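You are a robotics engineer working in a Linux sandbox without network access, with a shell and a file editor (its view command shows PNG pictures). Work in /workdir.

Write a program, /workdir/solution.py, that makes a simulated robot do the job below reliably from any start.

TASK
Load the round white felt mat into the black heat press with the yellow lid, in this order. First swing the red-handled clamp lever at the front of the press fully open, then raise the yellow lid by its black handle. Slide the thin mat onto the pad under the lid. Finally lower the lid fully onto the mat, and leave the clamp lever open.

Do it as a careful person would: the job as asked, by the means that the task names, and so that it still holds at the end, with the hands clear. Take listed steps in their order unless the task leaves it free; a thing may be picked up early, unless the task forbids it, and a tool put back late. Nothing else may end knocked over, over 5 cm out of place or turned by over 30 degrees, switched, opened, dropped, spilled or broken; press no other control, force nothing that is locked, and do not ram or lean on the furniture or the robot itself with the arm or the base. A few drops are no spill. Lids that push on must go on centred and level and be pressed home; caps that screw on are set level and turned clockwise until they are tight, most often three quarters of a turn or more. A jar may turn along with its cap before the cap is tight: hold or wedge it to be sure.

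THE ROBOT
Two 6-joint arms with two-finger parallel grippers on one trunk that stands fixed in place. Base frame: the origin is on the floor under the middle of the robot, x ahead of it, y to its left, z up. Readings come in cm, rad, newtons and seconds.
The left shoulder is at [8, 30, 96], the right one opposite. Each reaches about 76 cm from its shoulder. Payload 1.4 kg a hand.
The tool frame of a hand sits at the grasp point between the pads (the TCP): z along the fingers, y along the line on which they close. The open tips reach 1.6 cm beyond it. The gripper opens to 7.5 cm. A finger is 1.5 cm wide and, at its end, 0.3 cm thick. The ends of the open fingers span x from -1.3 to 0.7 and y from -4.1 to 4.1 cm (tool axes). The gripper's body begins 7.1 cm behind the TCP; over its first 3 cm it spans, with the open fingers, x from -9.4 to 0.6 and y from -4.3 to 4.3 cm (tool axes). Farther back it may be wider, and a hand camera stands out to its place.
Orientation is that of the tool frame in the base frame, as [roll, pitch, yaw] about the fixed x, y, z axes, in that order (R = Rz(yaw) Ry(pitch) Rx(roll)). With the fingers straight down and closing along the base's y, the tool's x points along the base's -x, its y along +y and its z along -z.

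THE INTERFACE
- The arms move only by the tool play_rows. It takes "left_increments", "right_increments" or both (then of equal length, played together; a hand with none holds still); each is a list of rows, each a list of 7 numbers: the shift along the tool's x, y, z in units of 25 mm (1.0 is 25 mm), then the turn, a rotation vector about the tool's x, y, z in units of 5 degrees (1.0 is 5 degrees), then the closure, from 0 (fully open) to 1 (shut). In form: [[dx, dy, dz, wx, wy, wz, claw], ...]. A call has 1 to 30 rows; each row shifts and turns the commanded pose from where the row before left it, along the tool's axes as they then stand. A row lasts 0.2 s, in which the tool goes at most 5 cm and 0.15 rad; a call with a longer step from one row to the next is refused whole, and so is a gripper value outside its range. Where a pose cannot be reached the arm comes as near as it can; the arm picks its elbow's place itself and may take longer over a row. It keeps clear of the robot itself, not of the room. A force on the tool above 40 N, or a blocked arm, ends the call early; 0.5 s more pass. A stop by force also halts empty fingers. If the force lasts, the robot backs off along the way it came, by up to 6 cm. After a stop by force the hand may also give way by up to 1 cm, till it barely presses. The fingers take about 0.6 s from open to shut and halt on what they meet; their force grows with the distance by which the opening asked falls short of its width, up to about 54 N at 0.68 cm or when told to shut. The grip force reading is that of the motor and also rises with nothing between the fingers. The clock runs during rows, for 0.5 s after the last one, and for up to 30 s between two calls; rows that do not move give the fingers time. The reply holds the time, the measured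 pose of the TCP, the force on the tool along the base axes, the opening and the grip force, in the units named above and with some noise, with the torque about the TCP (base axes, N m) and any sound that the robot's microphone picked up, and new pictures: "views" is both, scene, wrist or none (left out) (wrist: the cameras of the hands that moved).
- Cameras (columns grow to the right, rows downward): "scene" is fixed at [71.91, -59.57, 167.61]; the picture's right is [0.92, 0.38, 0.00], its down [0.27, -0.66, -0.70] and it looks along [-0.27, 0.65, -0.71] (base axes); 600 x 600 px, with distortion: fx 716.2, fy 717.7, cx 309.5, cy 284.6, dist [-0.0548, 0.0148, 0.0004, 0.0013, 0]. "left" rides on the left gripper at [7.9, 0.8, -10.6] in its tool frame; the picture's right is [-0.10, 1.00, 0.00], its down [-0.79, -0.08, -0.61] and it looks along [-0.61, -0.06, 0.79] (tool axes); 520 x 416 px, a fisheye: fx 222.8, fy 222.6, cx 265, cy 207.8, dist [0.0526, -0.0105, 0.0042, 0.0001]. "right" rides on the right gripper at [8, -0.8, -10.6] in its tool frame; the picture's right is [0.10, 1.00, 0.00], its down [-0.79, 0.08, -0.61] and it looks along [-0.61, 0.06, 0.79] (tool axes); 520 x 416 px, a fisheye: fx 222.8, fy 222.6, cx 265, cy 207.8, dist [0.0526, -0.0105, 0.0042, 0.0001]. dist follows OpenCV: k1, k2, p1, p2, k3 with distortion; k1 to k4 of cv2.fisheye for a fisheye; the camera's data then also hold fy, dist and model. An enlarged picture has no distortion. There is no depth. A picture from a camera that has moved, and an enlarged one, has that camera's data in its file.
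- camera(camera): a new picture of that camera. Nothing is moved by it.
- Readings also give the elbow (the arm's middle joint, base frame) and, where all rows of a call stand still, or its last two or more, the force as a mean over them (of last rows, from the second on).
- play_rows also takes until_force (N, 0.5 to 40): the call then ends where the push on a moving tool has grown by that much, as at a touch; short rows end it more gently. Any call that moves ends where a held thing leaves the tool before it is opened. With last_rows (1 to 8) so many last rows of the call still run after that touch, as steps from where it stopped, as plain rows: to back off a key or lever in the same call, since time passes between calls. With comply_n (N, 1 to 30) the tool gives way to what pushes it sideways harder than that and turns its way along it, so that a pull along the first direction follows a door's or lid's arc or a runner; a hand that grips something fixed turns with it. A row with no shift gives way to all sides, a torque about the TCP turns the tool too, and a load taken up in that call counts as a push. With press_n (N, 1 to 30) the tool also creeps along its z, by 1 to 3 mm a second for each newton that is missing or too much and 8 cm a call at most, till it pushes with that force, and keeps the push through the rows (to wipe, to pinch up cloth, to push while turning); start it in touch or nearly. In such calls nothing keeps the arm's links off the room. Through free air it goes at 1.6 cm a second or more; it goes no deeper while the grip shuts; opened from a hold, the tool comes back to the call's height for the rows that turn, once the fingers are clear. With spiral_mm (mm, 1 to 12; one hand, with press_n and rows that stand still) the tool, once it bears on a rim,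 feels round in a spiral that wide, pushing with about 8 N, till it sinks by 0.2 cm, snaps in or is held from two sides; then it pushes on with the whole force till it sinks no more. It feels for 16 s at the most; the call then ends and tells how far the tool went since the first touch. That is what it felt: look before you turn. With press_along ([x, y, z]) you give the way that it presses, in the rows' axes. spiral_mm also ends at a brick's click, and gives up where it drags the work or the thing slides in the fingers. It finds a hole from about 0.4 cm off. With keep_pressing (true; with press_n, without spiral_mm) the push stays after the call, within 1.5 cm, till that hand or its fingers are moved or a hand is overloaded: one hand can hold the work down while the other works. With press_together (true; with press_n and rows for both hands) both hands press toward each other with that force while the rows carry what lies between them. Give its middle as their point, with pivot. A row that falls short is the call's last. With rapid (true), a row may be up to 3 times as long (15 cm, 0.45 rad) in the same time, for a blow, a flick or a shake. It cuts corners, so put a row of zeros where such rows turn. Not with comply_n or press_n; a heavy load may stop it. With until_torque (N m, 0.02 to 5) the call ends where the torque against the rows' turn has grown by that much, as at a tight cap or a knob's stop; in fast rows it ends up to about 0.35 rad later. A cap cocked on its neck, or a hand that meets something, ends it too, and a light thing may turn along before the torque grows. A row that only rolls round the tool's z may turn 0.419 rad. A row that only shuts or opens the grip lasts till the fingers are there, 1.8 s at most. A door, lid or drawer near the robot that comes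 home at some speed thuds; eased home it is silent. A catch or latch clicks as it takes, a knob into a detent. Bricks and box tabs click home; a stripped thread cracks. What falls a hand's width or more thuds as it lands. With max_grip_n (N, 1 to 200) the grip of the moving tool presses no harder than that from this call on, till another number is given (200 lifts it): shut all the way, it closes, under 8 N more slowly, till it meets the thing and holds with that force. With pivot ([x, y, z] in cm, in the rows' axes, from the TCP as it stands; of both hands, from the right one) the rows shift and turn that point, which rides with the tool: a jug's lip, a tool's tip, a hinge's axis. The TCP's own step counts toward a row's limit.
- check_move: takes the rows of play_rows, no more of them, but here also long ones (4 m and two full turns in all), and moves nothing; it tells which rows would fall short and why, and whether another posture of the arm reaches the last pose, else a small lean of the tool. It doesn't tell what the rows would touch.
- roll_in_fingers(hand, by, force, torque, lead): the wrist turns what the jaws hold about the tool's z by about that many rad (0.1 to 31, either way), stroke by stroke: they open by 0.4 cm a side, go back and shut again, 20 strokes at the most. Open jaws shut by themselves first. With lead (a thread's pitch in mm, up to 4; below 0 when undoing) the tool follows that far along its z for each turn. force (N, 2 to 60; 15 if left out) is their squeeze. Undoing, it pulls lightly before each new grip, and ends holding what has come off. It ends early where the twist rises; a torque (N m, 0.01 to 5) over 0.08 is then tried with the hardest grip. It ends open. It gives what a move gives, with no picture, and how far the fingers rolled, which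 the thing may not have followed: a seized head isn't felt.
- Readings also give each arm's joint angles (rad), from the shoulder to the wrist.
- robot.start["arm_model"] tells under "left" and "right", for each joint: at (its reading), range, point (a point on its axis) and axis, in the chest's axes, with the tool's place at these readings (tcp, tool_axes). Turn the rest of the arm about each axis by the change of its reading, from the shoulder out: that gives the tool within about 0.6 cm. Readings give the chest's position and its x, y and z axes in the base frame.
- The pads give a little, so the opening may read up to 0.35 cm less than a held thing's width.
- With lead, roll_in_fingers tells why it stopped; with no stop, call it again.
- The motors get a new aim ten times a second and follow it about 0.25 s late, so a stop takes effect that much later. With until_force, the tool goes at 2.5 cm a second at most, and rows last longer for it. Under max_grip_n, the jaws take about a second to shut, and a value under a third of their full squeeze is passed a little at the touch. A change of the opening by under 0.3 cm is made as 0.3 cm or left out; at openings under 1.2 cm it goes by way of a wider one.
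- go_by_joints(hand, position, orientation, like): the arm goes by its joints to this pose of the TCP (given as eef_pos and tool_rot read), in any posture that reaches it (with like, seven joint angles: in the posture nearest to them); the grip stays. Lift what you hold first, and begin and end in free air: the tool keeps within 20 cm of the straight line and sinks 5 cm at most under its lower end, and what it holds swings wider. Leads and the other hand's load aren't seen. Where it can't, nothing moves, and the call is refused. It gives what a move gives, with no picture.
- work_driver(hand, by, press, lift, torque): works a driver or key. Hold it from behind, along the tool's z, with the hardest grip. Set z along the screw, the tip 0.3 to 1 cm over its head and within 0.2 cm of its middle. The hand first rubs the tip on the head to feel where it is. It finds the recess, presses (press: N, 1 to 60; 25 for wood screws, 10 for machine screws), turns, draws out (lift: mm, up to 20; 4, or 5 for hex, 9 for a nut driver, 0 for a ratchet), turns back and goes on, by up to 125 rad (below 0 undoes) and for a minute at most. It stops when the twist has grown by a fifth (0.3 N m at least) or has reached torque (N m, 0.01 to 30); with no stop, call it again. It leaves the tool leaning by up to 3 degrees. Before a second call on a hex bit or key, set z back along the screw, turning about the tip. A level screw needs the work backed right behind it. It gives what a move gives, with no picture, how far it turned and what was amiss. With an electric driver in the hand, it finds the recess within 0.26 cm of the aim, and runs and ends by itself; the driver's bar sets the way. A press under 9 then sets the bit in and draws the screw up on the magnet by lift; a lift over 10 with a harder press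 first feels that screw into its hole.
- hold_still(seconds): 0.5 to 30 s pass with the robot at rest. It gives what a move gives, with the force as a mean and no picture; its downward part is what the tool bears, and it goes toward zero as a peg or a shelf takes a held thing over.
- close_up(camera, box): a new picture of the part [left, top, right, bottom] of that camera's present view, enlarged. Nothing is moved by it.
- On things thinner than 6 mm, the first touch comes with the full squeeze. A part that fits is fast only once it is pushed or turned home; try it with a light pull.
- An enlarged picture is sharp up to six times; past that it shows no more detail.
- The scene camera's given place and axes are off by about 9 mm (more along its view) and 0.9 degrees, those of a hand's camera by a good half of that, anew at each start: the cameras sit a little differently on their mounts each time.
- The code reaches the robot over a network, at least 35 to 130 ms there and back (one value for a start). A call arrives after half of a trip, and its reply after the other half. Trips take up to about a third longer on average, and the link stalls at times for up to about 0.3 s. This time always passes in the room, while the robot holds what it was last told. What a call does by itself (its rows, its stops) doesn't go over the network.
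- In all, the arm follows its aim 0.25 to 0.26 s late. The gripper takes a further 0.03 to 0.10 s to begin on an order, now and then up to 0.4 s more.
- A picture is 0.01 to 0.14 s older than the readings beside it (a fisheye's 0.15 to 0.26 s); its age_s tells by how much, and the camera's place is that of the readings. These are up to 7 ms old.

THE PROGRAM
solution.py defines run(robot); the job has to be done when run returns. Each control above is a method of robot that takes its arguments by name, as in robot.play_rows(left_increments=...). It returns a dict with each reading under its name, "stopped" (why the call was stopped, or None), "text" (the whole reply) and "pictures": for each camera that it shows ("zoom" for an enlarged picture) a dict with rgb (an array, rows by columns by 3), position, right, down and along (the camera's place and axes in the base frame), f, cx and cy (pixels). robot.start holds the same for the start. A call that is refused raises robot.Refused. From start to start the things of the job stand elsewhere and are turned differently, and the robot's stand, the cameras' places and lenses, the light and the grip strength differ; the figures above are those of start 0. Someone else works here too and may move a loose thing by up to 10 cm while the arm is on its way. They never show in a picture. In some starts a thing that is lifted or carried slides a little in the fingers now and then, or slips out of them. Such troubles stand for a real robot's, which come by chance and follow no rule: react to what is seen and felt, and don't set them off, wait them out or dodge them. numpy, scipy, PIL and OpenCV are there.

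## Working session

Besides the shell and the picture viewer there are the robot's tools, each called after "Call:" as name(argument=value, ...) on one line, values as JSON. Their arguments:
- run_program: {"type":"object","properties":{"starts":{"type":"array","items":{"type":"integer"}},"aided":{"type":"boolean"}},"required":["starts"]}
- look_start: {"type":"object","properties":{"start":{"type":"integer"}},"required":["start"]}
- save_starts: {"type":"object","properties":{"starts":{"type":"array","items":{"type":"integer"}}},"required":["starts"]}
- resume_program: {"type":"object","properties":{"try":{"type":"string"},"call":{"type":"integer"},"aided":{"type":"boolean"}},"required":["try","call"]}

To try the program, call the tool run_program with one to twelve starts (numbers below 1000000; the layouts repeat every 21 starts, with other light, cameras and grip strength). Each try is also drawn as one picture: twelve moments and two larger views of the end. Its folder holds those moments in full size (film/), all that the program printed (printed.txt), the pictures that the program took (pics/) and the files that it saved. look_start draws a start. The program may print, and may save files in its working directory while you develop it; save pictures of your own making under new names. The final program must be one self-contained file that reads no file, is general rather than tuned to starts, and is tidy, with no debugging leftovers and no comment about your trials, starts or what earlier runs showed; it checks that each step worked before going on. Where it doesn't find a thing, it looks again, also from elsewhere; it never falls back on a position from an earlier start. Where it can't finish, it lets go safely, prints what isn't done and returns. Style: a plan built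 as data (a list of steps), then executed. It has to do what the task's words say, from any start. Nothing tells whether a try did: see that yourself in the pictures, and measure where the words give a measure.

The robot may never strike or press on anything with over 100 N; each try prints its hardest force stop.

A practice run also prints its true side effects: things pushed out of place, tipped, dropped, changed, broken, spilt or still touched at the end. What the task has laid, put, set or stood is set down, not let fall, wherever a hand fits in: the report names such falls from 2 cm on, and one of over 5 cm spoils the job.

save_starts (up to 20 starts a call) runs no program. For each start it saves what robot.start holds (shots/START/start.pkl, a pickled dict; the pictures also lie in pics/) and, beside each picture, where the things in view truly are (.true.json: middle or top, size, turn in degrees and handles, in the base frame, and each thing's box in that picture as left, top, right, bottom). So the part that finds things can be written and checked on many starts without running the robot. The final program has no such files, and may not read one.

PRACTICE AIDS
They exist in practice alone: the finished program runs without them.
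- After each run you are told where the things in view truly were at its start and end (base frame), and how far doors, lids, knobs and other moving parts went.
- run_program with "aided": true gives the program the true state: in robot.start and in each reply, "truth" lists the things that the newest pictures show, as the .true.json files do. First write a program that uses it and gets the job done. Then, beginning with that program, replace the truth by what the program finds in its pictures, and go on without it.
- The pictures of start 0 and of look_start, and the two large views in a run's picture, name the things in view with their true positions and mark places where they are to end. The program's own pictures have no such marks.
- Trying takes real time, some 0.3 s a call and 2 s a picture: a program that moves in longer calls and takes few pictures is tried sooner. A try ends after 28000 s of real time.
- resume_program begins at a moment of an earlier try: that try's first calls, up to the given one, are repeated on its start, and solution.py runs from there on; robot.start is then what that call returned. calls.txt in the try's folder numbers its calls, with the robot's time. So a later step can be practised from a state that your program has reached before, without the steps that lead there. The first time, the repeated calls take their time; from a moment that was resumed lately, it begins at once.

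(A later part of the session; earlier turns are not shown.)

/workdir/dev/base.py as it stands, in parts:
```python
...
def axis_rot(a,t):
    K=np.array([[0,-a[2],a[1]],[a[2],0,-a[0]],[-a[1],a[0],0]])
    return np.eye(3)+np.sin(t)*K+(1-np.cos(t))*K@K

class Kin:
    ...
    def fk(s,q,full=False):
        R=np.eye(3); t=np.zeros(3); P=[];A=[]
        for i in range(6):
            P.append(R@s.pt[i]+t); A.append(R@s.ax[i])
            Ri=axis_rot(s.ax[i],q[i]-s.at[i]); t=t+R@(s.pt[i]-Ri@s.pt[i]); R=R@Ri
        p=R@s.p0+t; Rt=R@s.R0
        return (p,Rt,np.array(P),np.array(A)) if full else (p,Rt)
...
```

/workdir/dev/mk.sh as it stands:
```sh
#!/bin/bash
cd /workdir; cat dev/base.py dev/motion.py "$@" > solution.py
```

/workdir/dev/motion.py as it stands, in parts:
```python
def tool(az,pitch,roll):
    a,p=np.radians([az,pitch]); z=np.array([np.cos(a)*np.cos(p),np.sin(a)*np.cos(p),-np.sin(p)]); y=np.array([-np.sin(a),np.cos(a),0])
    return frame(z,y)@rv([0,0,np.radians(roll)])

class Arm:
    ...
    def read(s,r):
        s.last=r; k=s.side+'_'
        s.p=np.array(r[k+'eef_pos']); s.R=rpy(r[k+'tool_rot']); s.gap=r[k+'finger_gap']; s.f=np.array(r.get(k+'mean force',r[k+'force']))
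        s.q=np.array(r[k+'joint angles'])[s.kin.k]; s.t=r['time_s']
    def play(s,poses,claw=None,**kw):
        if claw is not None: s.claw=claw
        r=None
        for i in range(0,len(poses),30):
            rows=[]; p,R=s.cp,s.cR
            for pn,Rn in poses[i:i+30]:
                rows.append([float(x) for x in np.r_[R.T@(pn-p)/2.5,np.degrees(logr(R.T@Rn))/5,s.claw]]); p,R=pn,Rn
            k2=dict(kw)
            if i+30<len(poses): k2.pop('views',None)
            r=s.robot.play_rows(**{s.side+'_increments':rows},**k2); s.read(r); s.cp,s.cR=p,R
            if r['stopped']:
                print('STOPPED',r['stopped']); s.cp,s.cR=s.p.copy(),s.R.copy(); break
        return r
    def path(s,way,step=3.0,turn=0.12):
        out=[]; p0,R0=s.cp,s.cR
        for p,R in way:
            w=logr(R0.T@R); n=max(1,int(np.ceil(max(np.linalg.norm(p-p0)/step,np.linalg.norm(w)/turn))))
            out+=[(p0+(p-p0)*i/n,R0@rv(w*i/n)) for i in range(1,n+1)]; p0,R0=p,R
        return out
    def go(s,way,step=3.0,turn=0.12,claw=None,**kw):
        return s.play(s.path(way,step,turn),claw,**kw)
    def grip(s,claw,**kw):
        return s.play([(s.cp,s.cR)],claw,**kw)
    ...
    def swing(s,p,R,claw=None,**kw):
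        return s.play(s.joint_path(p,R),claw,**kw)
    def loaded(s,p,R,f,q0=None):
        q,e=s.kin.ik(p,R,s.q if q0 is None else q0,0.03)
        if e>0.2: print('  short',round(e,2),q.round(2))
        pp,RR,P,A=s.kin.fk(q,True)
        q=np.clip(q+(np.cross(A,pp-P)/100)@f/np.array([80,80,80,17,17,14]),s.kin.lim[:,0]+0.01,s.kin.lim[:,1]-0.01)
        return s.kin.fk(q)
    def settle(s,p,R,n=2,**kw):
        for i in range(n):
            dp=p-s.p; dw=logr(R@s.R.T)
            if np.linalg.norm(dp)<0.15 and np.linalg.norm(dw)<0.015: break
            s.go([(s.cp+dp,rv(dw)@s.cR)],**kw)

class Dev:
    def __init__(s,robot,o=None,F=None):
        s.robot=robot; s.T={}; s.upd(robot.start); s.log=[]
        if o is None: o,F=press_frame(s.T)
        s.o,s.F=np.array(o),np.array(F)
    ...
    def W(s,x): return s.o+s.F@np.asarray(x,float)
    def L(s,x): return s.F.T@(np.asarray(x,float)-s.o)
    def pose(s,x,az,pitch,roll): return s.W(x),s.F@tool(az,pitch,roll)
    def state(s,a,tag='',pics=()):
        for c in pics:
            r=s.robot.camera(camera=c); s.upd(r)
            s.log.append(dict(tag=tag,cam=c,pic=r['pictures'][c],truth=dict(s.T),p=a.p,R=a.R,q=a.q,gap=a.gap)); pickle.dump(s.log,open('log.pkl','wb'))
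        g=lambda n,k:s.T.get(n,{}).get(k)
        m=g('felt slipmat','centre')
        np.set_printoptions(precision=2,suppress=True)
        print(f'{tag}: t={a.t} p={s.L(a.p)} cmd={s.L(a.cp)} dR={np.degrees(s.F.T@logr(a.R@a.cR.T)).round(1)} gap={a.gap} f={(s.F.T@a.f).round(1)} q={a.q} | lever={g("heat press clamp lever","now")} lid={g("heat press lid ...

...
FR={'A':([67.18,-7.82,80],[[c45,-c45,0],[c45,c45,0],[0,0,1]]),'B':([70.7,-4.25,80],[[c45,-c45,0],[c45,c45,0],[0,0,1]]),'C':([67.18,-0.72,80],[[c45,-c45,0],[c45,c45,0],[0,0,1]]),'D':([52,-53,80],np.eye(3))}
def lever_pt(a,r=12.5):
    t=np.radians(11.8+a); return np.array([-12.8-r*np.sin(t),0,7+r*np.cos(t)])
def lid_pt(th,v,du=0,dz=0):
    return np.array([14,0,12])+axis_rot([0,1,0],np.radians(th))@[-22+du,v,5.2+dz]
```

Call:
resume_program(try="006_start1", call=37, aided=true)

```text
start 1: the program ran to its end; ended at 123 s after 38 calls; force stops 8, the hardest at 40 N; side effects: none; picture: runs/007_start1/film.png
truly, at the start (base frame, cm): heat press clamp lever middle [60.5, -14.4, 95.8], turned to -0.0 degrees (shut 0.0, open 65.0); heat press lid middle [70.7, -4.3, 89.9], turned to -0.0 degrees (shut 0.0, open 65.0); felt slipmat middle [46.4, 4.7, 80.1], turned -46.0 degrees; heat press pad top [70.7, -4.2, 87.2], turned -45.0 degrees; board wiper middle [37.5, 23.3, 81.5], turned 135.0 degrees; heat press temperature knob middle [63.3, -18.0, 83.7], turned to -0.0 degrees (shut -135.0, open 135.0); desk fan speed dial middle [57.6, 25.1, 84.7], turned to 0.0 degrees (shut 0.0, open 120.0); sprung clamp tongue middle [61.9, -13.1, 90.0], slid to 0.22 (shut 0.0, open 0.5); heat press switch middle [66.7, -21.7, 83.1], turned to -18.0 degrees (shut -18.0, open 18.0); desk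 fan middle [62.6, 30.0, 99.9], turned -45.0 degrees; desk fan vanes middle [59.6, 27.1, 106.5], turned to 0.0 degrees (shut 0.0, open 180.0); fan cord middle [67.1, 45.6, 83.8]; fan plug middle [68.5, 50.1, 97.0], turned -45.0 degrees; heat press middle [72.8, -2.1, 88.0], turned -45.0 degrees
truly, at the end (base frame, cm): heat press clamp lever middle [55.5, -19.4, 89.3], turned to 65.0 degrees (shut 0.0, open 65.0); heat press lid middle [70.7, -4.3, 89.9], turned to -0.0 degrees (shut 0.0, open 65.0); felt slipmat middle [46.4, 4.7, 80.1], turned -46.0 degrees; heat press pad top [70.7, -4.2, 87.2], turned -45.0 degrees; sprung clamp tongue middle [61.8, -13.1, 90.2], slid to -0.0 (shut 0.0, open 0.5); board wiper middle [37.5, 23.3, 81.5], turned 135.0 degrees; heat press temperature knob middle [63.3, -18.0, 83.7], turned to 0.0 degrees (shut -135.0, open 135.0); heat press middle [72.8, -2.1, 88.0], turned -45.0 degrees; heat press switch middle [66.7, -21.7, 83.1], turned to -18.0 degrees (shut -18.0, open 18.0); desk fan speed dial middle [57.6, 25.1, 84.7], turned to 0.0 degrees (shut 0.0, open 120.0); desk fan middle [62.6, 30.0, 99.9], turned -45.0 degrees; desk fan vanes middle [59.6, 27.1, 106.5], turned to 0.0 degrees (shut 0.0, open 180.0); fan cord middle [67.1, 45.6, 83.8]; fan plug middle [68.5, 50.1, 97.0], turned -45.0 degrees
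truly, parts that move: heat press clamp lever turns from 0 (shut) to 65 (open) degrees: -0 at the start, -0 to 65 on the way, 65 at the end; heat press lid turns from 0 (shut) to 65 (open) degrees: -0 at the start, -0 to -0 on the way, -0 at the end; heat press temperature knob turns from -135 (shut) to 135 (open) degrees: -0 at the start, -0 to -0 on the way, 0 at the end; desk fan speed dial turns from 0 (shut) to 120 (open) degrees: 0 at the start, 0 to 0 on the way, 0 at the end; sprung clamp tongue slides from 0 (shut) to 5 (open) mm: 2.2 at the start, -0 to 2.2 on the way, -0 at the end; heat press switch turns from -18 (shut) to 18 (open) degrees: -18 at the start, -18 to -18 on the way, -18 at the end; desk fan vanes turns from 0 (shut) to 180 (open) degrees: 0 at the start, 0 to 0 on the way, 0 at the end
nd): the force on the tool passed its limit at 40 N (the readings are from after the stop); the commanded pose is now the measured one
th25: t=94.1 p=[-8.02  2.93 16.96] cmd=[-8.02  2.93 16.96] dR=[0. 0. 0.] gap=2.18 f=[-4.7  2.3 -1.4] q=[ 0.29  0.59  1.54 -0.05  1.54  1.34] | lever=65.0 lid=-0.0 mat=[-10.85  23.51   0.1 ] tilt=0 size=[17.4, 17.4, 0.3] 
STOPPED stopped in row 29 (right hand): the force on the tool passed its limit at 40 N (the readings are from after the stop); the commanded pose is now the measured one
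th30: t=100.7 p=[-8.11  2.99 17.09] cmd=[-8.11  2.99 17.09] dR=[0. 0. 0.] gap=2.18 f=[-5.2  2.1 -2.7] q=[0.3  0.61 1.44 0.12 1.57 1.31] | lever=65.0 lid=0.0 mat=[-10.85  23.51   0.1 ] tilt=0 size=[17.4, 17.4, 0.3] 
STOPPED stopped in row 24 (right hand): the force on the tool passed its limit at 40 N (the readings are from after the stop); the commanded pose is now the measured one
g18: t=106.2 p=[-8.11  3.15 17.08] cmd=[-8.11  3.15 17.08] dR=[0. 0. 0.] gap=2.18 f=[-1.1  1.1 -3.3] q=[0.3  0.62 1.41 0.16 1.56 1.29] | lever=65.0 lid=-0.0 mat=[-10.85  23.51   0.1 ] tilt=0 size=[17.4, 17.4, 0.3] 
STOPPED stopped in row 21 (right hand): the force on the tool passed its limit at 40 N (the readings are from after the stop); the commanded pose is now the measured one
g12: t=111.1 p=[-8.08  3.15 17.06] cmd=[-8.08  3.15 17.06] dR=[0. 0. 0.] gap=2.18 f=[-1.5  0.5 -3.8] q=[0.29 0.64 1.37 0.21 1.53 1.29] | lever=65.0 lid=-0.0 mat=[-10.85  23.51   0.1 ] tilt=0 size=[17.4, 17.4, 0.3] 
STOPPED stopped in row 17 (right hand): the force on the tool passed its limit at 40 N (the readings are from after the stop); the commanded pose is now the measured one
g6: t=115.1 p=[-8.03  3.1  17.03] cmd=[-8.03  3.1  17.03] dR=[0. 0. 0.] gap=2.18 f=[-1.8 -0.9 -3.3] q=[0.29 0.65 1.35 0.23 1.51 1.28] | lever=65.0 lid=-0.0 mat=[-10.85  23.51   0.1 ] tilt=0 size=[17.4, 17.4, 0.3] 
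STOPPED stopped in row 12 (right hand): the force on the tool passed its limit at 40 N (the readings are from after the stop); the commanded pose is now the measured one
g0: t=118.5 p=[-8.03  3.1  17.05] cmd=[-8.03  3.1  17.05] dR=[0. 0. 0.] gap=2.18 f=[ 4.4 -1.3  0.4] q=[0.28 0.66 1.32 0.26 1.49 1.27] | lever=65.0 lid=-0.0 mat=[-10.85  23.51   0.1 ] tilt=0 size=[17.4, 17.4, 0.3] 
rel: t=122.9 p=[-8.06  3.04 17.04] cmd=[-8.03  3.1  17.05] dR=[-0.   0.1 -0.1] gap=5.99 f=[ 0.  -0.1  0.1] q=[0.28 0.66 1.32 0.26 1.49 1.27] | lever=65.0 lid=-0.0 mat=[-10.85  23.51   0.1 ] tilt=0 size=[17.4, 17.4, 0.3]
```

```bash
cd /workdir && head -16 runs/007_start1/printed.txt | sed 's/mat=.*//' | cut -c1-200; R=runs/007_start1; python3 - <<'E'
from PIL import Image
import glob
a=Image.open(glob.glob('/workdir/runs/006_start1/pics/*zoom.png')[0])
f=sorted(glob.glob('/workdir/runs/007_start1/pics/*scene.png'))
M=Image.new('RGB',(1200,600)); M.paste(a,(0,0)); M.paste(Image.open(f[5]).crop((120,230,420,530)).resize((600,600),Image.LANCZOS),(600,0)); M.save('/workdir/m.png')
E
```

```text
f6: t=42.3 p=[-7.5   2.74 16.84] cmd=[-7.07  2.92 22.54] dR=[ 3.2  8.5 -0.6] gap=2.18 f=[ 6.4 -4.9 -6.4] q=[ 0.25  0.72  1.81 -0.87  1.39  1.55] | lever=65.0 lid=-0.0 
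f9: t=43.6 p=[-7.5   2.74 16.94] cmd=[-7.07  3.11 25.48] dR=[ 4.9 12.5 -0.9] gap=2.18 f=[  4.4  -3.5 -10.9] q=[ 0.25  0.72  1.81 -0.87  1.39  1.55] | lever=65.0 lid=-0.0 
f12: t=45.0 p=[-7.47  2.73 17.06] cmd=[-7.23  3.38 28.42] dR=[ 6.6 16.3 -1.2] gap=2.18 f=[  4.   -4.  -13.2] q=[ 0.25  0.72  1.81 -0.87  1.39  1.55] | lever=65.0 lid=-0.0 
STOPPED stopped in row 3 (right hand): the arm was blocked; the commanded pose is now the measured one
f15: t=46.9 p=[-7.53  2.65 16.61] cmd=[-7.53  2.65 16.61] dR=[0. 0. 0.] gap=2.18 f=[-4.7  2.2 -0.9] q=[ 0.25  0.72  1.81 -0.85  1.4   1.54] | lever=65.0 lid=-0.0 
STOPPED stopped in row 18 (right hand): the arm was blocked; the commanded pose is now the measured one
f18: t=51.7 p=[-7.5   2.65 16.61] cmd=[-7.5   2.65 16.61] dR=[0. 0. 0.] gap=2.18 f=[-8.3  4.1 -1.4] q=[ 0.26  0.71  1.81 -0.84  1.42  1.53] | lever=65.0 lid=-0.0 
STOPPED stopped in row 21 (right hand): the arm was blocked; the commanded pose is now the measured one
f21: t=57.2 p=[-7.52  2.64 16.6 ] cmd=[-7.52  2.64 16.6 ] dR=[0. 0. 0.] gap=2.18 f=[-5.5  1.7 -1.1] q=[ 0.26  0.71  1.81 -0.83  1.43  1.53] | lever=65.0 lid=-0.0 
STOPPED stopped in row 24 (right hand): the arm was blocked; the commanded pose is now the measured one
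f24: t=63.3 p=[-7.54  2.65 16.61] cmd=[-7.54  2.65 16.61] dR=[0. 0. 0.] gap=2.18 f=[-6.7  3.7 -2.4] q=[ 0.27  0.7   1.81 -0.81  1.45  1.52] | lever=65.0 lid=-0.0 
STOPPED stopped in row 26 (right hand): the arm was blocked; the commanded pose is now the measured one
th5: t=69.7 p=[-7.62  2.71 16.67] cmd=[-7.62  2.71 16.67] dR=[0. 0. 0.] gap=2.18 f=[-9.8  4.7 -3.2] q=[ 0.27  0.66  1.8  -0.69  1.47  1.49] | lever=65.0 lid=-0.0 
STOPPED stopped in row 15 (right hand): the force on the tool passed its limit at 40 N (the readings are from after the stop); the commanded pose is now the measured one
th10: t=73.3 p=[-7.76  2.6  16.67] cmd=[-7.76  2.6  16.67] dR=[0. 0. 0.] gap=2.18 f=[-4.2  3.8 -3. ] q=[ 0.28  0.65  1.81 -0.69  1.52  1.49] | lever=65.0 lid=-0.0 
STOPPED stopped in row 29 (right hand): the arm was blocked; the commanded pose is now the measured one
```

View /workdir/m.png

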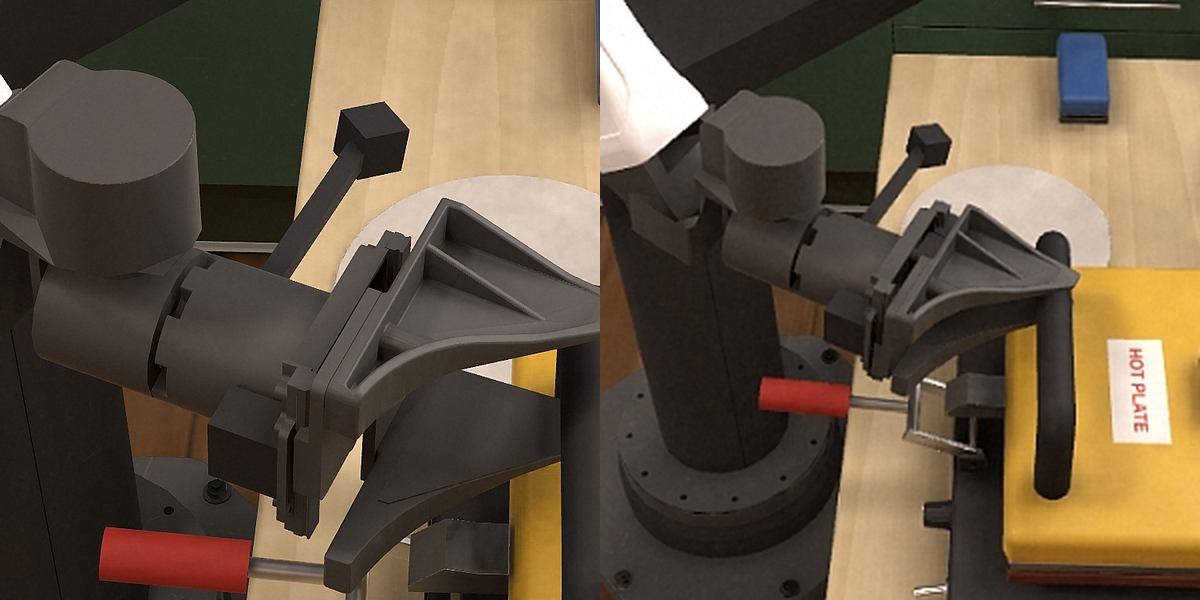

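```bash
cd /workdir && cat >> dev/motion.py <<'E'

def dense(a,poses,step=3.0,turn=0.12):
    return a.path(poses,step,turn)
def do_lever(D,a,az=0):
    st=lambda t,p=():D.state(a,t,p)
    a.go([(a.cp+[0,0,8],a.cR)])
    a.swing(*D.pose([-27,2,30],-15,45,0)); st('look',['right'])
    P=D.pose(lever_pt(0)+[-4,0,5],az,50,0); a.swing(*P); a.settle(*P); st('pre',['right'])
    P=D.pose(lever_pt(0),az,50,0); a.go([P],step=1.5); a.settle(*P); st('at')
    a.grip(1,max_grip_n=15)
    a.go([D.pose(lever_pt(x),az,50-x*0.2,0) for x in np.linspace(0,72,16)[1:]],step=1.5); st('pulled',['scene'])
    a.grip(0.3)
    a.go([(a.cp+D.F@[-4,0,6],a.cR)]); st('back',['right'])
E
cat > dev/e3.py <<'E'

def run(robot):
    D=Dev(robot); a=Arm(robot,'right'); st=lambda t,p=():D.state(a,t,p)
    do_lever(D,a)
    def lp(th,pitch,v=2,back=0):
        R=D.F@axis_rot([0,1,0],np.radians(pitch))@tool(-15,0,90)
        return D.W(lid_pt(th,v,0,-0.5))-back*R[:,2],R
    def tang(th):
        t=np.radians(th+13.3); return D.F@[np.sin(t),0,np.cos(t)]
    a.go([(a.cp+D.F@[0,0,10],a.cR)],claw=0.2)
    P=lp(0,65,back=6); a.swing(*P); a.settle(*P); st('pre',['right'])
    P=lp(0,65,back=-0.8); a.go([P],step=1.5); a.settle(*P); st('at',['right','scene'])
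    a.grip(1,max_grip_n=200); st('grip')
    f0=0
    for f in (6,10,14,18,22,26,30,34):
        a.go([a.loaded(*P,g*tang(0)) for g in np.linspace(f0,f,8)[1:]],step=2); st('f%d'%f,['scene'])
        f0=0 if a.last['stopped'] else f
        if D.T['heat press lid']['now']>1: break
    print(a.last['text'])
E
dev/mk.sh dev/e3.py
```

```text
(no output)
```

Call:
run_program(starts=[9], aided=true)

```text
start 9: the program ran to its end; ended at 45 s after 41 calls; force stops 0; side effects: press lid is still touched; picture: runs/008_start9/film.png
truly, at the start (base frame, cm): heat press clamp lever middle [37.6, -53.0, 95.8], turned to -0.0 degrees (shut 0.0, open 65.0); heat press lid middle [51.9, -53.0, 89.9], turned to -0.0 degrees (shut 0.0, open 65.0); felt slipmat middle [49.1, -27.2, 80.1], turned 89.0 degrees; heat press pad top [52.0, -53.0, 87.2], turned -90.0 degrees; heat press switch middle [36.8, -62.5, 83.1], turned to -18.0 degrees (shut -18.0, open 18.0); heat press temperature knob middle [37.0, -57.5, 83.7], turned to -0.0 degrees (shut -135.0, open 135.0); sprung clamp tongue middle [39.5, -53.0, 90.0], slid to 0.22 (shut 0.0, open 0.5); sponge middle [32.0, 54.8, 92.6]; side plate middle [54.0, 57.8, 92.0], turned 90.0 degrees; heat press middle [55.0, -53.0, 88.0], turned -90.0 degrees; board wiper middle [48.0, -10.0, 81.5], turned 90.0 degrees; top tea unit drawer middle [54.9, 67.5, 78.7], slid to 0.0 (shut 0.0, open 47.5); side plate middle [75.0, 57.8, 92.0], turned 90.0 degrees; slice of bread middle [75.1, 57.8, 92.3]
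truly, at the end (base frame, cm): heat press clamp lever middle [30.5, -53.0, 89.3], turned to 65.0 degrees (shut 0.0, open 65.0); heat press lid middle [51.9, -53.0, 90.1], turned to 0.9 degrees (shut 0.0, open 65.0); felt slipmat middle [49.1, -27.2, 80.1], turned 89.0 degrees; heat press pad top [52.0, -53.0, 87.2], turned -90.0 degrees; sprung clamp tongue middle [39.4, -53.0, 90.7], slid to -0.0 (shut 0.0, open 0.5); heat press temperature knob middle [37.0, -57.5, 83.7], turned to -0.0 degrees (shut -135.0, open 135.0); heat press middle [55.0, -53.0, 88.0], turned -90.0 degrees; heat press switch middle [36.8, -62.5, 83.1], turned to -18.0 degrees (shut -18.0, open 18.0); sponge middle [32.0, 54.8, 92.6]; side plate middle [54.0, 57.8, 92.0], turned 90.0 degrees; desk fan speed dial middle [63.5, -23.0, 84.7], turned to 0.0 degrees (shut 0.0, open 120.0); desk fan vanes middle [66.3, -23.0, 106.5], turned to 0.0 degrees (shut 0.0, open 180.0); desk fan middle [70.5, -23.0, 99.9], turned -90.0 degrees; board wiper middle [48.0, -10.0, 81.5], turned 90.0 degrees; top tea unit drawer middle [54.9, 67.5, 78.7], slid to 0.0 (shut 0.0, open 47.5); heat press plug middle [82.0, -65.0, 82.1], turned 90.0 degrees
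truly, parts that move: heat press clamp lever turns from 0 (shut) to 65 (open) degrees: -0 at the start, -0 to 65 on the way, 65 at the end; heat press lid turns from 0 (shut) to 65 (open) degrees: -0 at the start, -0 to 0.9 on the way, 0.9 at the end; heat press switch turns from -18 (shut) to 18 (open) degrees: -18 at the start, -18 to -18 on the way, -18 at the end; heat press temperature knob turns from -135 (shut) to 135 (open) degrees: -0 at the start, -0 to -0 on the way, -0 at the end; sprung clamp tongue slides from 0 (shut) to 5 (open) mm: 2.2 at the start, -0 to 2.2 on the way, -0 at the end; top tea unit drawer slides from 0 (shut) to 475 (open) mm: 0 at the start, 0 to 0 on the way, 0 at the end; desk fan vanes turns from 0 (shut) to 180 (open) degrees: 0 at the start, 0 to 0 on the way, 0 at the end; desk fan speed dial turns from 0 (shut) to 120 (open) degrees: 0 at the start, 0 to 0 on the way, 0 at the end
15.99] cmd=[-5.03  1.   21.02] dR=[1.9 9.8 2.3] gap=2.07 f=[ -3.9   1.5 -14.3] q=[-0.59  0.27  1.67  0.68  1.56  0.98] | lever=65.0 lid=0.0 mat=[-2.9 25.8  0.1] tilt=0 size=[17.4, 17.4, 0.3] 
f14: t=34.3 p=[-7.34  1.79 16.08] cmd=[-4.15  0.8  23.19] dR=[ 3.3 13.6  2. ] gap=2.07 f=[ -4.3   1.5 -17.6] q=[-0.59  0.27  1.67  0.68  1.56  0.98] | lever=65.0 lid=0.0 mat=[-2.9 25.8  0.1] tilt=0 size=[17.4, 17.4, 0.3] 
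f18: t=36.3 p=[-7.32  1.72 16.13] cmd=[-3.36  0.68 25.45] dR=[ 4.7 17.4  1.7] gap=2.07 f=[ -5.3   2.  -21.3] q=[-0.59  0.27  1.67  0.68  1.56  0.98] | lever=65.0 lid=0.0 mat=[-2.9 25.8  0.1] tilt=0 size=[17.4, 17.4, 0.3] 
f22: t=38.4 p=[-7.27  1.83 16.29] cmd=[-2.69  0.64 27.79] dR=[ 6.  21.2  1.4] gap=2.07 f=[  3.   -3.4 -23.1] q=[-0.59  0.27  1.67  0.68  1.56  0.98] | lever=65.0 lid=0.1 mat=[-2.9 25.8  0.1] tilt=0 size=[17.4, 17.4, 0.3] 
f26: t=40.4 p=[-7.21  1.87 16.35] cmd=[-2.14  0.67 30.19] dR=[ 7.3 25.   0.9] gap=2.07 f=[ -4.7   0.2 -28.1] q=[-0.59  0.27  1.67  0.68  1.56  0.98] | lever=65.0 lid=0.2 mat=[-2.9 25.8  0.1] tilt=0 size=[17.4, 17.4, 0.3] 
f30: t=42.4 p=[-7.11  1.88 16.62] cmd=[-1.71  0.79 32.65] dR=[ 8.6 28.8  0.4] gap=2.07 f=[ -6.4   1.9 -33.9] q=[-0.58  0.27  1.66  0.69  1.56  0.98] | lever=65.0 lid=0.6 mat=[-2.9 25.8  0.1] tilt=0 size=[17.4, 17.4, 0.3] 
STOPPED stopped in row 7 (right hand): the arm was blocked; the commanded pose is now the measured one
f34: t=45.0 p=[-7.4   1.81 16.19] cmd=[-7.4   1.81 16.19] dR=[0. 0. 0.] gap=2.07 f=[-0.2  1.2 -5.9] q=[-0.58  0.28  1.66  0.7   1.57  0.98] | lever=65.0 lid=0.9 mat=[-2.9 25.8  0.1] tilt=0 size=[17.4, 17.4, 0.3] 
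time_s: 45.0
left_eef_pos: [39.89, 29.97, 88.55]
left_tool_rot: [3.133, 0.007, 3.133]
left_force: [1.0, -0.3, -0.6]
left_torque: [-0.01, -0.03, -0.02]
left_finger_gap: 7.5
left_gripper_force: 0.1
left_joint angles: [0.005, 0.466, 0.0, 1.625, 1.044, 1.58, -0.003]
left_elbow: [19.92, 29.9, 119.61]
right_eef_pos: [44.6, -51.19, 96.19]
right_tool_rot: [2.705, 0.277, 1.519]
right_force: [-0.2, 1.2, -5.9]
right_torque: [-0.02, -0.21, -0.1]
right_finger_gap: 2.07
right_gripper_force: 50.4
right_joint angles: [-0.585, 0.276, 0.0, 1.656, 0.696, 1.569, 0.977]
right_elbow: [13.71, -35.1, 121.41]
right joints allow a turn about the tool's z of: [1.047, -3.142]
chest position: [-0.02, -0.0, 96.0]
chest axes: [[1.0, 0.0, -0.0001], [0.0, 1.0, 0.0001], [0.0001, -0.0001, 1.0]]
stops so far: 1
stopped in row 7 (right hand): the arm was blocked; the commanded pose is now the measured one
```

```bash
cd /workdir && head -12 runs/008_start9/printed.txt | sed 's/mat=.*//' | cut -c1-200; tail -18 runs/008_start9/calls.txt | tr '\n' ';'
cat > dev/e3.py <<'E'

def run(robot):
    D=Dev(robot,*FR['D']); a=Arm(robot,'right'); st=lambda t,p=():D.state(a,t,p)
    for i in range(4):
        a.read(robot.hold_still(seconds=4)); st('hold',['scene'])
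    print(a.last['text'][-700:])
    robot.close_up(camera='scene',box=[200,270,400,470])
    robot.close_up(camera='scene',box=[350,370,550,570])
    r=robot.play_rows(right_increments=[[0,0,0,0,0,0,0.2]]); a.read(r)
    for i in range(3):
        a.read(robot.hold_still(seconds=4)); st('rel',['scene'])
E
dev/mk.sh dev/e3.py
```

```text
look: t=3.1 p=[-27.21   1.92  30.07] cmd=[-27.   2.  30.] dR=[-0.1  0.5 -0.2] gap=7.5 f=[ 0.2 -3.5  5.2] q=[-1.06 -0.3   1.71  1.13  1.05 -0.63] | lever=-0.0 lid=-0.0 
pre: t=5.1 p=[-19.3   -0.05  24.21] cmd=[-19.19  -0.12  24.29] dR=[ 0.8 -0.3 -0.3] gap=7.5 f=[-0.7  1.3 -1.1] q=[-0.87 -0.01  1.67  0.99  1.05 -0.74] | lever=-0.0 lid=-0.0 
at: t=8.2 p=[-15.35   0.12  19.06] cmd=[-15.13  -0.01  18.96] dR=[-0.2 -0.1  0.3] gap=7.5 f=[-2.4  2.6 -1.2] q=[-0.77  0.07  1.79  0.74  1.11 -0.64] | lever=-0.0 lid=-0.0 
pulled: t=16.1 p=[-25.38   0.08   9.01] cmd=[-25.23   0.     8.35] dR=[ 0.5  0.  -0.7] gap=2.02 f=[-6.5  1.7  9.5] q=[-1.17 -0.07  2.45  0.26  0.73 -0.93] | lever=65.0 lid=-0.0 
back: t=18.3 p=[-29.2    0.19  13.9 ] cmd=[-29.23   0.    14.35] dR=[ 0.9  0.4 -0.3] gap=5.21 f=[ 1.5 -1.  -2.4] q=[-1.32 -0.18  2.3   0.69  0.67 -1.15] | lever=65.0 lid=-0.0 
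pre: t=23.9 p=[-10.38   3.52  21.91] cmd=[-10.08   3.42  21.96] dR=[0.5 0.2 0.3] gap=6.02 f=[-0.4 -0.4  1. ] q=[-0.6   0.14  1.6   0.9   1.55  1.03] | lever=65.0 lid=-0.0 
at: t=27.0 p=[-7.66  1.85 15.7 ] cmd=[-7.47  1.91 15.42] dR=[ 0.3 -0.3  0.2] gap=6.02 f=[-3.9  1.6 -0.9] q=[-0.6   0.28  1.68  0.69  1.55  1.03] | lever=65.0 lid=-0.0 
grip: t=28.3 p=[-7.5   1.75 15.74] cmd=[-7.47  1.91 15.42] dR=[-1.5 -0.2  2.7] gap=2.07 f=[-1.2 -0.6  0.3] q=[-0.59  0.28  1.68  0.68  1.56  0.99] | lever=65.0 lid=-0.0 
f6: t=30.2 p=[-7.5   1.66 15.91] cmd=[-6.02  1.26 18.93] dR=[0.7 6.  2.4] gap=2.07 f=[ -4.5   2.5 -10.2] q=[-0.59  0.27  1.67  0.68  1.56  0.99] | lever=65.0 lid=-0.0 
f10: t=32.3 p=[-7.39  1.77 15.99] cmd=[-5.03  1.   21.02] dR=[1.9 9.8 2.3] gap=2.07 f=[ -3.9   1.5 -14.3] q=[-0.59  0.27  1.67  0.68  1.56  0.98] | lever=65.0 lid=0.0 
f14: t=34.3 p=[-7.34  1.79 16.08] cmd=[-4.15  0.8  23.19] dR=[ 3.3 13.6  2. ] gap=2.07 f=[ -4.3   1.5 -17.6] q=[-0.59  0.27  1.67  0.68  1.56  0.98] | lever=65.0 lid=0.0 
f18: t=36.3 p=[-7.32  1.72 16.13] cmd=[-3.36  0.68 25.45] dR=[ 4.7 17.4  1.7] gap=2.07 f=[ -5.3   2.  -21.3] q=[-0.59  0.27  1.67  0.68  1.56  0.98] | lever=65.0 lid=0.0 
24 27.1 s camera;25 28.3 s play_rows;26 30.2 s play_rows;27 30.3 s camera;28 32.3 s play_rows;29 32.3 s camera;30 34.3 s play_rows;31 34.4 s camera;32 36.3 s play_rows;33 36.4 s camera;34 38.4 s play_rows;35 38.4 s camera;36 40.4 s play_rows;37 40.4 s camera;38 42.4 s play_rows;39 42.5 s camera;40 45.0 s play_rows;41 45.0 s camera;
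```

Call:
resume_program(try="008_start9", call=38, aided=true)

```text
start 9: the program ran to its end; ended at 76 s after 17 calls; force stops 0; side effects: press lid is still touched; picture: runs/009_start9/film.png
truly, at the start (base frame, cm): heat press clamp lever middle [37.6, -53.0, 95.8], turned to -0.0 degrees (shut 0.0, open 65.0); heat press lid middle [51.9, -53.0, 89.9], turned to -0.0 degrees (shut 0.0, open 65.0); felt slipmat middle [49.1, -27.2, 80.1], turned 89.0 degrees; heat press pad top [52.0, -53.0, 87.2], turned -90.0 degrees; heat press switch middle [36.8, -62.5, 83.1], turned to -18.0 degrees (shut -18.0, open 18.0); heat press temperature knob middle [37.0, -57.5, 83.7], turned to -0.0 degrees (shut -135.0, open 135.0); sprung clamp tongue middle [39.5, -53.0, 90.0], slid to 0.22 (shut 0.0, open 0.5); sponge middle [32.0, 54.8, 92.6]; side plate middle [54.0, 57.8, 92.0], turned 90.0 degrees; heat press middle [55.0, -53.0, 88.0], turned -90.0 degrees; board wiper middle [48.0, -10.0, 81.5], turned 90.0 degrees; top tea unit drawer middle [54.9, 67.5, 78.7], slid to 0.0 (shut 0.0, open 47.5); side plate middle [75.0, 57.8, 92.0], turned 90.0 degrees; slice of bread middle [75.1, 57.8, 92.3]
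truly, at the end (base frame, cm): heat press clamp lever middle [30.5, -53.0, 89.3], turned to 65.0 degrees (shut 0.0, open 65.0); heat press lid middle [51.8, -53.0, 90.7], turned to 3.3 degrees (shut 0.0, open 65.0); felt slipmat middle [49.1, -27.2, 80.1], turned 89.0 degrees; heat press pad top [52.0, -53.0, 87.2], turned -90.0 degrees; sprung clamp tongue middle [39.4, -53.0, 91.8], slid to -0.0 (shut 0.0, open 0.5); heat press temperature knob middle [37.0, -57.5, 83.7], turned to -0.0 degrees (shut -135.0, open 135.0); heat press middle [55.0, -53.0, 88.0], turned -90.0 degrees; heat press switch middle [36.8, -62.5, 83.1], turned to -18.0 degrees (shut -18.0, open 18.0); sponge middle [32.0, 54.8, 92.6]; side plate middle [54.0, 57.8, 92.0], turned 90.0 degrees; desk fan vanes middle [66.3, -23.0, 106.5], turned to 0.0 degrees (shut 0.0, open 180.0); desk fan speed dial middle [63.5, -23.0, 84.7], turned to 0.0 degrees (shut 0.0, open 120.0); desk fan middle [70.5, -23.0, 99.9], turned -90.0 degrees; board wiper middle [48.0, -10.0, 81.5], turned 90.0 degrees; top tea unit drawer middle [54.9, 67.5, 78.7], slid to 0.0 (shut 0.0, open 47.5); heat press plug middle [82.0, -65.0, 82.1], turned 90.0 degrees
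truly, parts that move: heat press clamp lever turns from 0 (shut) to 65 (open) degrees: -0 at the start, -0 to 65 on the way, 65 at the end; heat press lid turns from 0 (shut) to 65 (open) degrees: -0 at the start, -0 to 3.3 on the way, 3.3 at the end; heat press switch turns from -18 (shut) to 18 (open) degrees: -18 at the start, -18 to -18 on the way, -18 at the end; heat press temperature knob turns from -135 (shut) to 135 (open) degrees: -0 at the start, -0 to -0 on the way, -0 at the end; sprung clamp tongue slides from 0 (shut) to 5 (open) mm: 2.2 at the start, -0 to 2.2 on the way, -0 at the end; top tea unit drawer slides from 0 (shut) to 475 (open) mm: 0 at the start, 0 to 0 on the way, 0 at the end; desk fan vanes turns from 0 (shut) to 180 (open) degrees: 0 at the start, 0 to 0 on the way, 0 at the end; desk fan speed dial turns from 0 (shut) to 120 (open) degrees: 0 at the start, 0 to 0 on the way, 0 at the end
hold: t=47.0 p=[-7.08  1.87 16.73] cmd=[-7.14  1.89 16.62] dR=[0. 0. 0.] gap=2.07 f=[ -4.9   0.3 -31. ] q=[-0.58  0.27  1.65  0.69  1.56  0.98] | lever=65.0 lid=0.9 mat=[-2.9 25.8  0.1] tilt=0 size=[17.4, 17.4, 0.3] 
hold: t=51.6 p=[-7.08  1.86 16.81] cmd=[-7.14  1.89 16.62] dR=[0. 0. 0.] gap=2.07 f=[ -4.2   0.  -30.3] q=[-0.58  0.27  1.65  0.69  1.56  0.98] | lever=65.0 lid=1.1 mat=[-2.9 25.8  0.1] tilt=0 size=[17.4, 17.4, 0.3] 
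hold: t=56.2 p=[-7.06  1.86 16.86] cmd=[-7.14  1.89 16.62] dR=[-0.  -0.1  0. ] gap=2.07 f=[ -3.6  -0.2 -29.6] q=[-0.58  0.27  1.65  0.69  1.56  0.98] | lever=65.0 lid=1.3 mat=[-2.9 25.8  0.1] tilt=0 size=[17.4, 17.4, 0.3] 
hold: t=60.8 p=[-7.06  1.87 16.94] cmd=[-7.14  1.89 16.62] dR=[-0.  -0.1  0. ] gap=2.07 f=[ -3.3  -0.4 -29. ] q=[-0.58  0.27  1.64  0.7   1.56  0.98] | lever=65.0 lid=1.5 mat=[-2.9 25.8  0.1] tilt=0 size=[17.4, 17.4, 0.3] 
, 3.133]
left_force: [0.0, 0.1, 0.2]
left_mean force: [-0.07, -0.04, -0.11]
left_torque: [-0.01, 0.01, 0.01]
left_finger_gap: 7.5
left_gripper_force: 0.0
left_joint angles: [0.005, 0.466, 0.0, 1.625, 1.044, 1.58, -0.003]
left_elbow: [19.92, 29.9, 119.61]
right_eef_pos: [44.94, -51.13, 96.94]
right_tool_rot: [2.683, 0.278, 1.515]
right_force: [-2.8, -0.5, -28.9]
right_mean force: [-3.32, -0.45, -29.0]
right_torque: [0.07, 0.1, 0.7]
right_finger_gap: 2.07
right_gripper_force: 48.9
right_joint angles: [-0.583, 0.269, 0.0, 1.644, 0.696, 1.56, 0.981]
right_elbow: [13.51, -35.0, 121.5]
chest position: [0.01, -0.04, 96.0]
chest axes: [[1.0, 0.0, -0.0004], [0.0, 1.0, 0.0005], [0.0004, -0.0005, 1.0]]
rel: t=66.5 p=[-6.34  1.64 20.48] cmd=[-7.14  1.89 16.62] dR=[-0.6 -5.3 -1.9] gap=6.1 f=[ -6.3   1.2 -17.8] q=[-0.59  0.22  1.61  0.7   1.54  1.03] | lever=65.0 lid=3.3 mat=[-2.9 25.8  0.1] tilt=0 size=[17.4, 17.4, 0.3] 
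rel: t=71.1 p=[-6.5   1.63 20.71] cmd=[-7.14  1.89 16.62] dR=[-0.8 -5.3 -2.2] gap=6.1 f=[ -5.5   0.6 -16.8] q=[-0.59  0.21  1.61  0.7   1.54  1.03] | lever=65.0 lid=3.3 mat=[-2.9 25.8  0.1] tilt=0 size=[17.4, 17.4, 0.3] 
rel: t=75.7 p=[-6.51  1.63 20.79] cmd=[-7.14  1.89 16.62] dR=[-0.8 -5.3 -2.2] gap=6.1 f=[ -5.6   0.4 -15.9] q=[-0.59  0.21  1.61  0.71  1.54  1.03] | lever=65.0 lid=3.3 mat=[-2.9 25.8  0.1] tilt=0 size=[17.4, 17.4, 0.3]
```

```bash
cd /workdir && cat > dev/e3.py <<'E'

def run(robot):
    D=Dev(robot,*FR['D']); a=Arm(robot,'right'); st=lambda t,p=():D.state(a,t,p)
    a.cp=D.W([-7.47,1.91,15.42]); a.claw=1
    def tang(th):
        t=np.radians(th+13.3); return D.F@[np.sin(t),0,np.cos(t)]
    for f,n in ((30,10),(32,10),(34,10),(35.5,10),(37,10),(-10,10),(-20,10)):
        P=(a.p.copy(),a.R.copy()); th=D.T.get('heat press lid',{}).get('now',0)
        way=a.path([a.loaded(*P,g*tang(th)) for g in np.linspace(0,f,9)[1:]],step=4)
        way+= [way[-1]]*n
        a.play(way); st('f%d'%f,['scene']); print(a.last['right_torque'],a.last.get('sound'))
        if not a.last['stopped']: a.go([(a.p,a.R)])
    print(a.last['text'][-500:])
E
dev/mk.sh dev/e3.py
```

```text
(no output)
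```

Call:
resume_program(try="008_start9", call=25, aided=true)

```text
start 9: the program ran to its end; ended at 61 s after 18 calls; force stops 1, the hardest at 40 N; side effects: press lid is still touched; picture: runs/010_start9/film.png
truly, at the start (base frame, cm): heat press clamp lever middle [37.6, -53.0, 95.8], turned to -0.0 degrees (shut 0.0, open 65.0); heat press lid middle [51.9, -53.0, 89.9], turned to -0.0 degrees (shut 0.0, open 65.0); felt slipmat middle [49.1, -27.2, 80.1], turned 89.0 degrees; heat press pad top [52.0, -53.0, 87.2], turned -90.0 degrees; heat press switch middle [36.8, -62.5, 83.1], turned to -18.0 degrees (shut -18.0, open 18.0); heat press temperature knob middle [37.0, -57.5, 83.7], turned to -0.0 degrees (shut -135.0, open 135.0); sprung clamp tongue middle [39.5, -53.0, 90.0], slid to 0.22 (shut 0.0, open 0.5); sponge middle [32.0, 54.8, 92.6]; side plate middle [54.0, 57.8, 92.0], turned 90.0 degrees; heat press middle [55.0, -53.0, 88.0], turned -90.0 degrees; board wiper middle [48.0, -10.0, 81.5], turned 90.0 degrees; top tea unit drawer middle [54.9, 67.5, 78.7], slid to 0.0 (shut 0.0, open 47.5); side plate middle [75.0, 57.8, 92.0], turned 90.0 degrees; slice of bread middle [75.1, 57.8, 92.3]
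truly, at the end (base frame, cm): heat press clamp lever middle [30.5, -53.0, 89.3], turned to 65.0 degrees (shut 0.0, open 65.0); heat press lid middle [51.9, -53.0, 89.9], turned to -0.0 degrees (shut 0.0, open 65.0); felt slipmat middle [49.1, -27.2, 80.1], turned 89.0 degrees; heat press pad top [52.0, -53.0, 87.2], turned -90.0 degrees; sprung clamp tongue middle [39.5, -53.0, 90.2], slid to -0.0 (shut 0.0, open 0.5); heat press temperature knob middle [37.0, -57.5, 83.7], turned to -0.0 degrees (shut -135.0, open 135.0); heat press middle [55.0, -53.0, 88.0], turned -90.0 degrees; heat press switch middle [36.8, -62.5, 83.1], turned to -18.0 degrees (shut -18.0, open 18.0); sponge middle [32.0, 54.8, 92.6]; side plate middle [54.0, 57.8, 92.0], turned 90.0 degrees; desk fan speed dial middle [63.5, -23.0, 84.7], turned to 0.0 degrees (shut 0.0, open 120.0); desk fan vanes middle [66.3, -23.0, 106.5], turned to 0.0 degrees (shut 0.0, open 180.0); desk fan middle [70.5, -23.0, 99.9], turned -90.0 degrees; board wiper middle [48.0, -10.0, 81.5], turned 90.0 degrees; top tea unit drawer middle [54.9, 67.5, 78.7], slid to 0.0 (shut 0.0, open 47.5); heat press plug middle [82.0, -65.0, 82.1], turned 90.0 degrees
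truly, parts that move: heat press clamp lever turns from 0 (shut) to 65 (open) degrees: -0 at the start, -0 to 65 on the way, 65 at the end; heat press lid turns from 0 (shut) to 65 (open) degrees: -0 at the start, -0 to 8 on the way, -0 at the end; heat press switch turns from -18 (shut) to 18 (open) degrees: -18 at the start, -18 to -18 on the way, -18 at the end; heat press temperature knob turns from -135 (shut) to 135 (open) degrees: -0 at the start, -0 to -0 on the way, -0 at the end; sprung clamp tongue slides from 0 (shut) to 5 (open) mm: 2.2 at the start, -0 to 2.2 on the way, -0 at the end; top tea unit drawer slides from 0 (shut) to 475 (open) mm: 0 at the start, 0 to 0 on the way, 0 at the end; desk fan vanes turns from 0 (shut) to 180 (open) degrees: 0 at the start, 0 to 0 on the way, 0 at the end; desk fan speed dial turns from 0 (shut) to 120 (open) degrees: 0 at the start, 0 to 0 on the way, 0 at the end
7 f=[ -7.5   2.6 -31.1] q=[-0.58  0.27  1.65  0.69  1.57  0.98] | lever=65.0 lid=1.0 mat=[-2.9 25.8  0.1] tilt=0 size=[17.4, 17.4, 0.3] 
[0.2, 0.0, 0.74] None
f32: t=38.4 p=[-6.91  1.84 17.57] cmd=[-1.14  0.98 34.24] dR=[11.4 30.5 -2.2] gap=2.07 f=[ -4.5   0.6 -31. ] q=[-0.58  0.28  1.6   0.73  1.58  0.98] | lever=65.0 lid=3.0 mat=[-2.9 25.8  0.1] tilt=0 size=[17.4, 17.4, 0.3] 
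[0.2, 0.06, 0.66] None
STOPPED stopped in row 10 (right hand): the force on the tool passed its limit at 40 N (the readings are from after the stop); the commanded pose is now the measured one
f34: t=42.6 p=[-6.98  1.76 18.  ] cmd=[-6.98  1.76 18.  ] dR=[0. 0. 0.] gap=2.1 f=[-10.9   4.  -38.1] q=[-0.58  0.29  1.56  0.79  1.58  0.98] | lever=65.0 lid=5.5 mat=[-2.9 25.8  0.1] tilt=0 size=[17.4, 17.4, 0.3] 
[0.15, 0.23, -0.13] None
STOPPED stopped in row 18 (right hand): the arm was blocked; the commanded pose is now the measured one
f35: t=47.3 p=[-6.89  1.84 18.19] cmd=[-6.89  1.84 18.19] dR=[0. 0. 0.] gap=2.07 f=[ -5.3  -1.9 -33.6] q=[-0.57  0.29  1.55  0.79  1.59  0.98] | lever=65.0 lid=6.0 mat=[-2.9 25.8  0.1] tilt=0 size=[17.4, 17.4, 0.3] 
[0.13, -0.18, -0.08] None
STOPPED stopped in row 11 (right hand): the arm was blocked; the commanded pose is now the measured one
f37: t=50.0 p=[-6.61  1.85 18.95] cmd=[-6.61  1.85 18.95] dR=[0. 0. 0.] gap=2.1 f=[ -7.3  -0.3 -37.3] q=[-0.56  0.29  1.52  0.81  1.6   0.99] | lever=65.0 lid=8.0 mat=[-2.9 25.8  0.1] tilt=0 size=[17.4, 17.4, 0.3] 
[0.13, -0.24, -0.12] None
f-10: t=54.3 p=[-7.06  1.81 17.76] cmd=[-9.96  2.81 14.52] dR=[-3.6 -8.7  0.1] gap=2.07 f=[-0.9  0.1  2.9] q=[-0.57  0.3   1.54  0.81  1.6   0.98] | lever=65.0 lid=5.4 mat=[-2.9 25.8  0.1] tilt=0 size=[17.4, 17.4, 0.3] 
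[-0.02, -0.61, 0.07] None
f-20: t=59.5 p=[-8.04  1.77 15.46] cmd=[-13.85   4.18  10.12] dR=[ -7. -16.  -0.] gap=2.07 f=[ 5.6 -2.5 11.6] q=[-0.58  0.34  1.57  0.82  1.61  0.96] | lever=65.0 lid=-0.0 mat=[-2.9 25.8  0.1] tilt=0 size=[17.4, 17.4, 0.3] 
[0.03, 0.14, 0.03] None
ight_eef_pos: [44.35, -51.21, 95.81]
right_tool_rot: [2.801, 0.276, 1.557]
right_force: [1.5, -1.5, -2.6]
right_torque: [0.1, -0.3, 0.04]
right_finger_gap: 2.07
right_gripper_force: 50.4
right_joint angles: [-0.572, 0.337, 0.0, 1.557, 0.813, 1.611, 0.956]
right_elbow: [15.02, -35.8, 120.9]
right joints allow a turn about the tool's z of: [1.047, -3.142]
chest position: [-0.02, -0.01, 96.0]
chest axes: [[1.0, 0.0, 0.0], [0.0, 1.0, 0.0001], [0.0, -0.0001, 1.0]]
stops so far: 3, the hardest at 40 N
```

```bash
cd /workdir && python3 - <<'E'
s=open('dev/motion.py').read()
s=s.replace(''' mat={None if m is None else s.L(m)} tilt={g("felt slipmat","tilt")} size={g("felt slipmat","size")}',a.last.get('sound',''))''','''',f'mat={s.L(m)} tilt={g("felt slipmat","tilt")} size={g("felt slipmat","size")}' if s.showmat and m is not None else '',a.last.get('sound',''))''')
s=s.replace("s.robot=robot; s.T={};","s.robot=robot; s.showmat=False; s.T={};")
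s=s.replace("print('STOPPED',r['stopped'])","print('STOPPED',r['stopped'][:90],len(rows))")
open('dev/motion.py','w').write(s)
E
cat > dev/e3.py <<'E'

def run(robot):
    D=Dev(robot,*FR['B']); a=Arm(robot,'right'); st=lambda t,p=():D.state(a,t,p)
    a.cp=D.W([-6.92,2.6,16.46]); a.claw=1
    def tang(th):
        t=np.radians(th+13.3); return D.F@[np.sin(t),0,np.cos(t)]
    for f,n in ((13,4),(16,4),(20,4),(25,4),(30,4),(34,4)):
        P=(a.p.copy(),a.R.copy()); th=D.T.get('heat press lid',{}).get('now',0)
        way=a.path([a.loaded(*P,g*tang(th)) for g in np.linspace(0,f,9)[1:]],step=4.5)
        way+= [way[-1]]*n
        a.play(way); st('f%d'%f,['scene'])
        pp,RR,Pj,A=a.kin.fk(a.q,True); print('  tau',-(np.cross(A,pp-Pj)/100)@a.f)
        if not a.last['stopped']: a.go([(a.p,a.R)])
E
dev/mk.sh dev/e3.py
```

```text
(no output)
```

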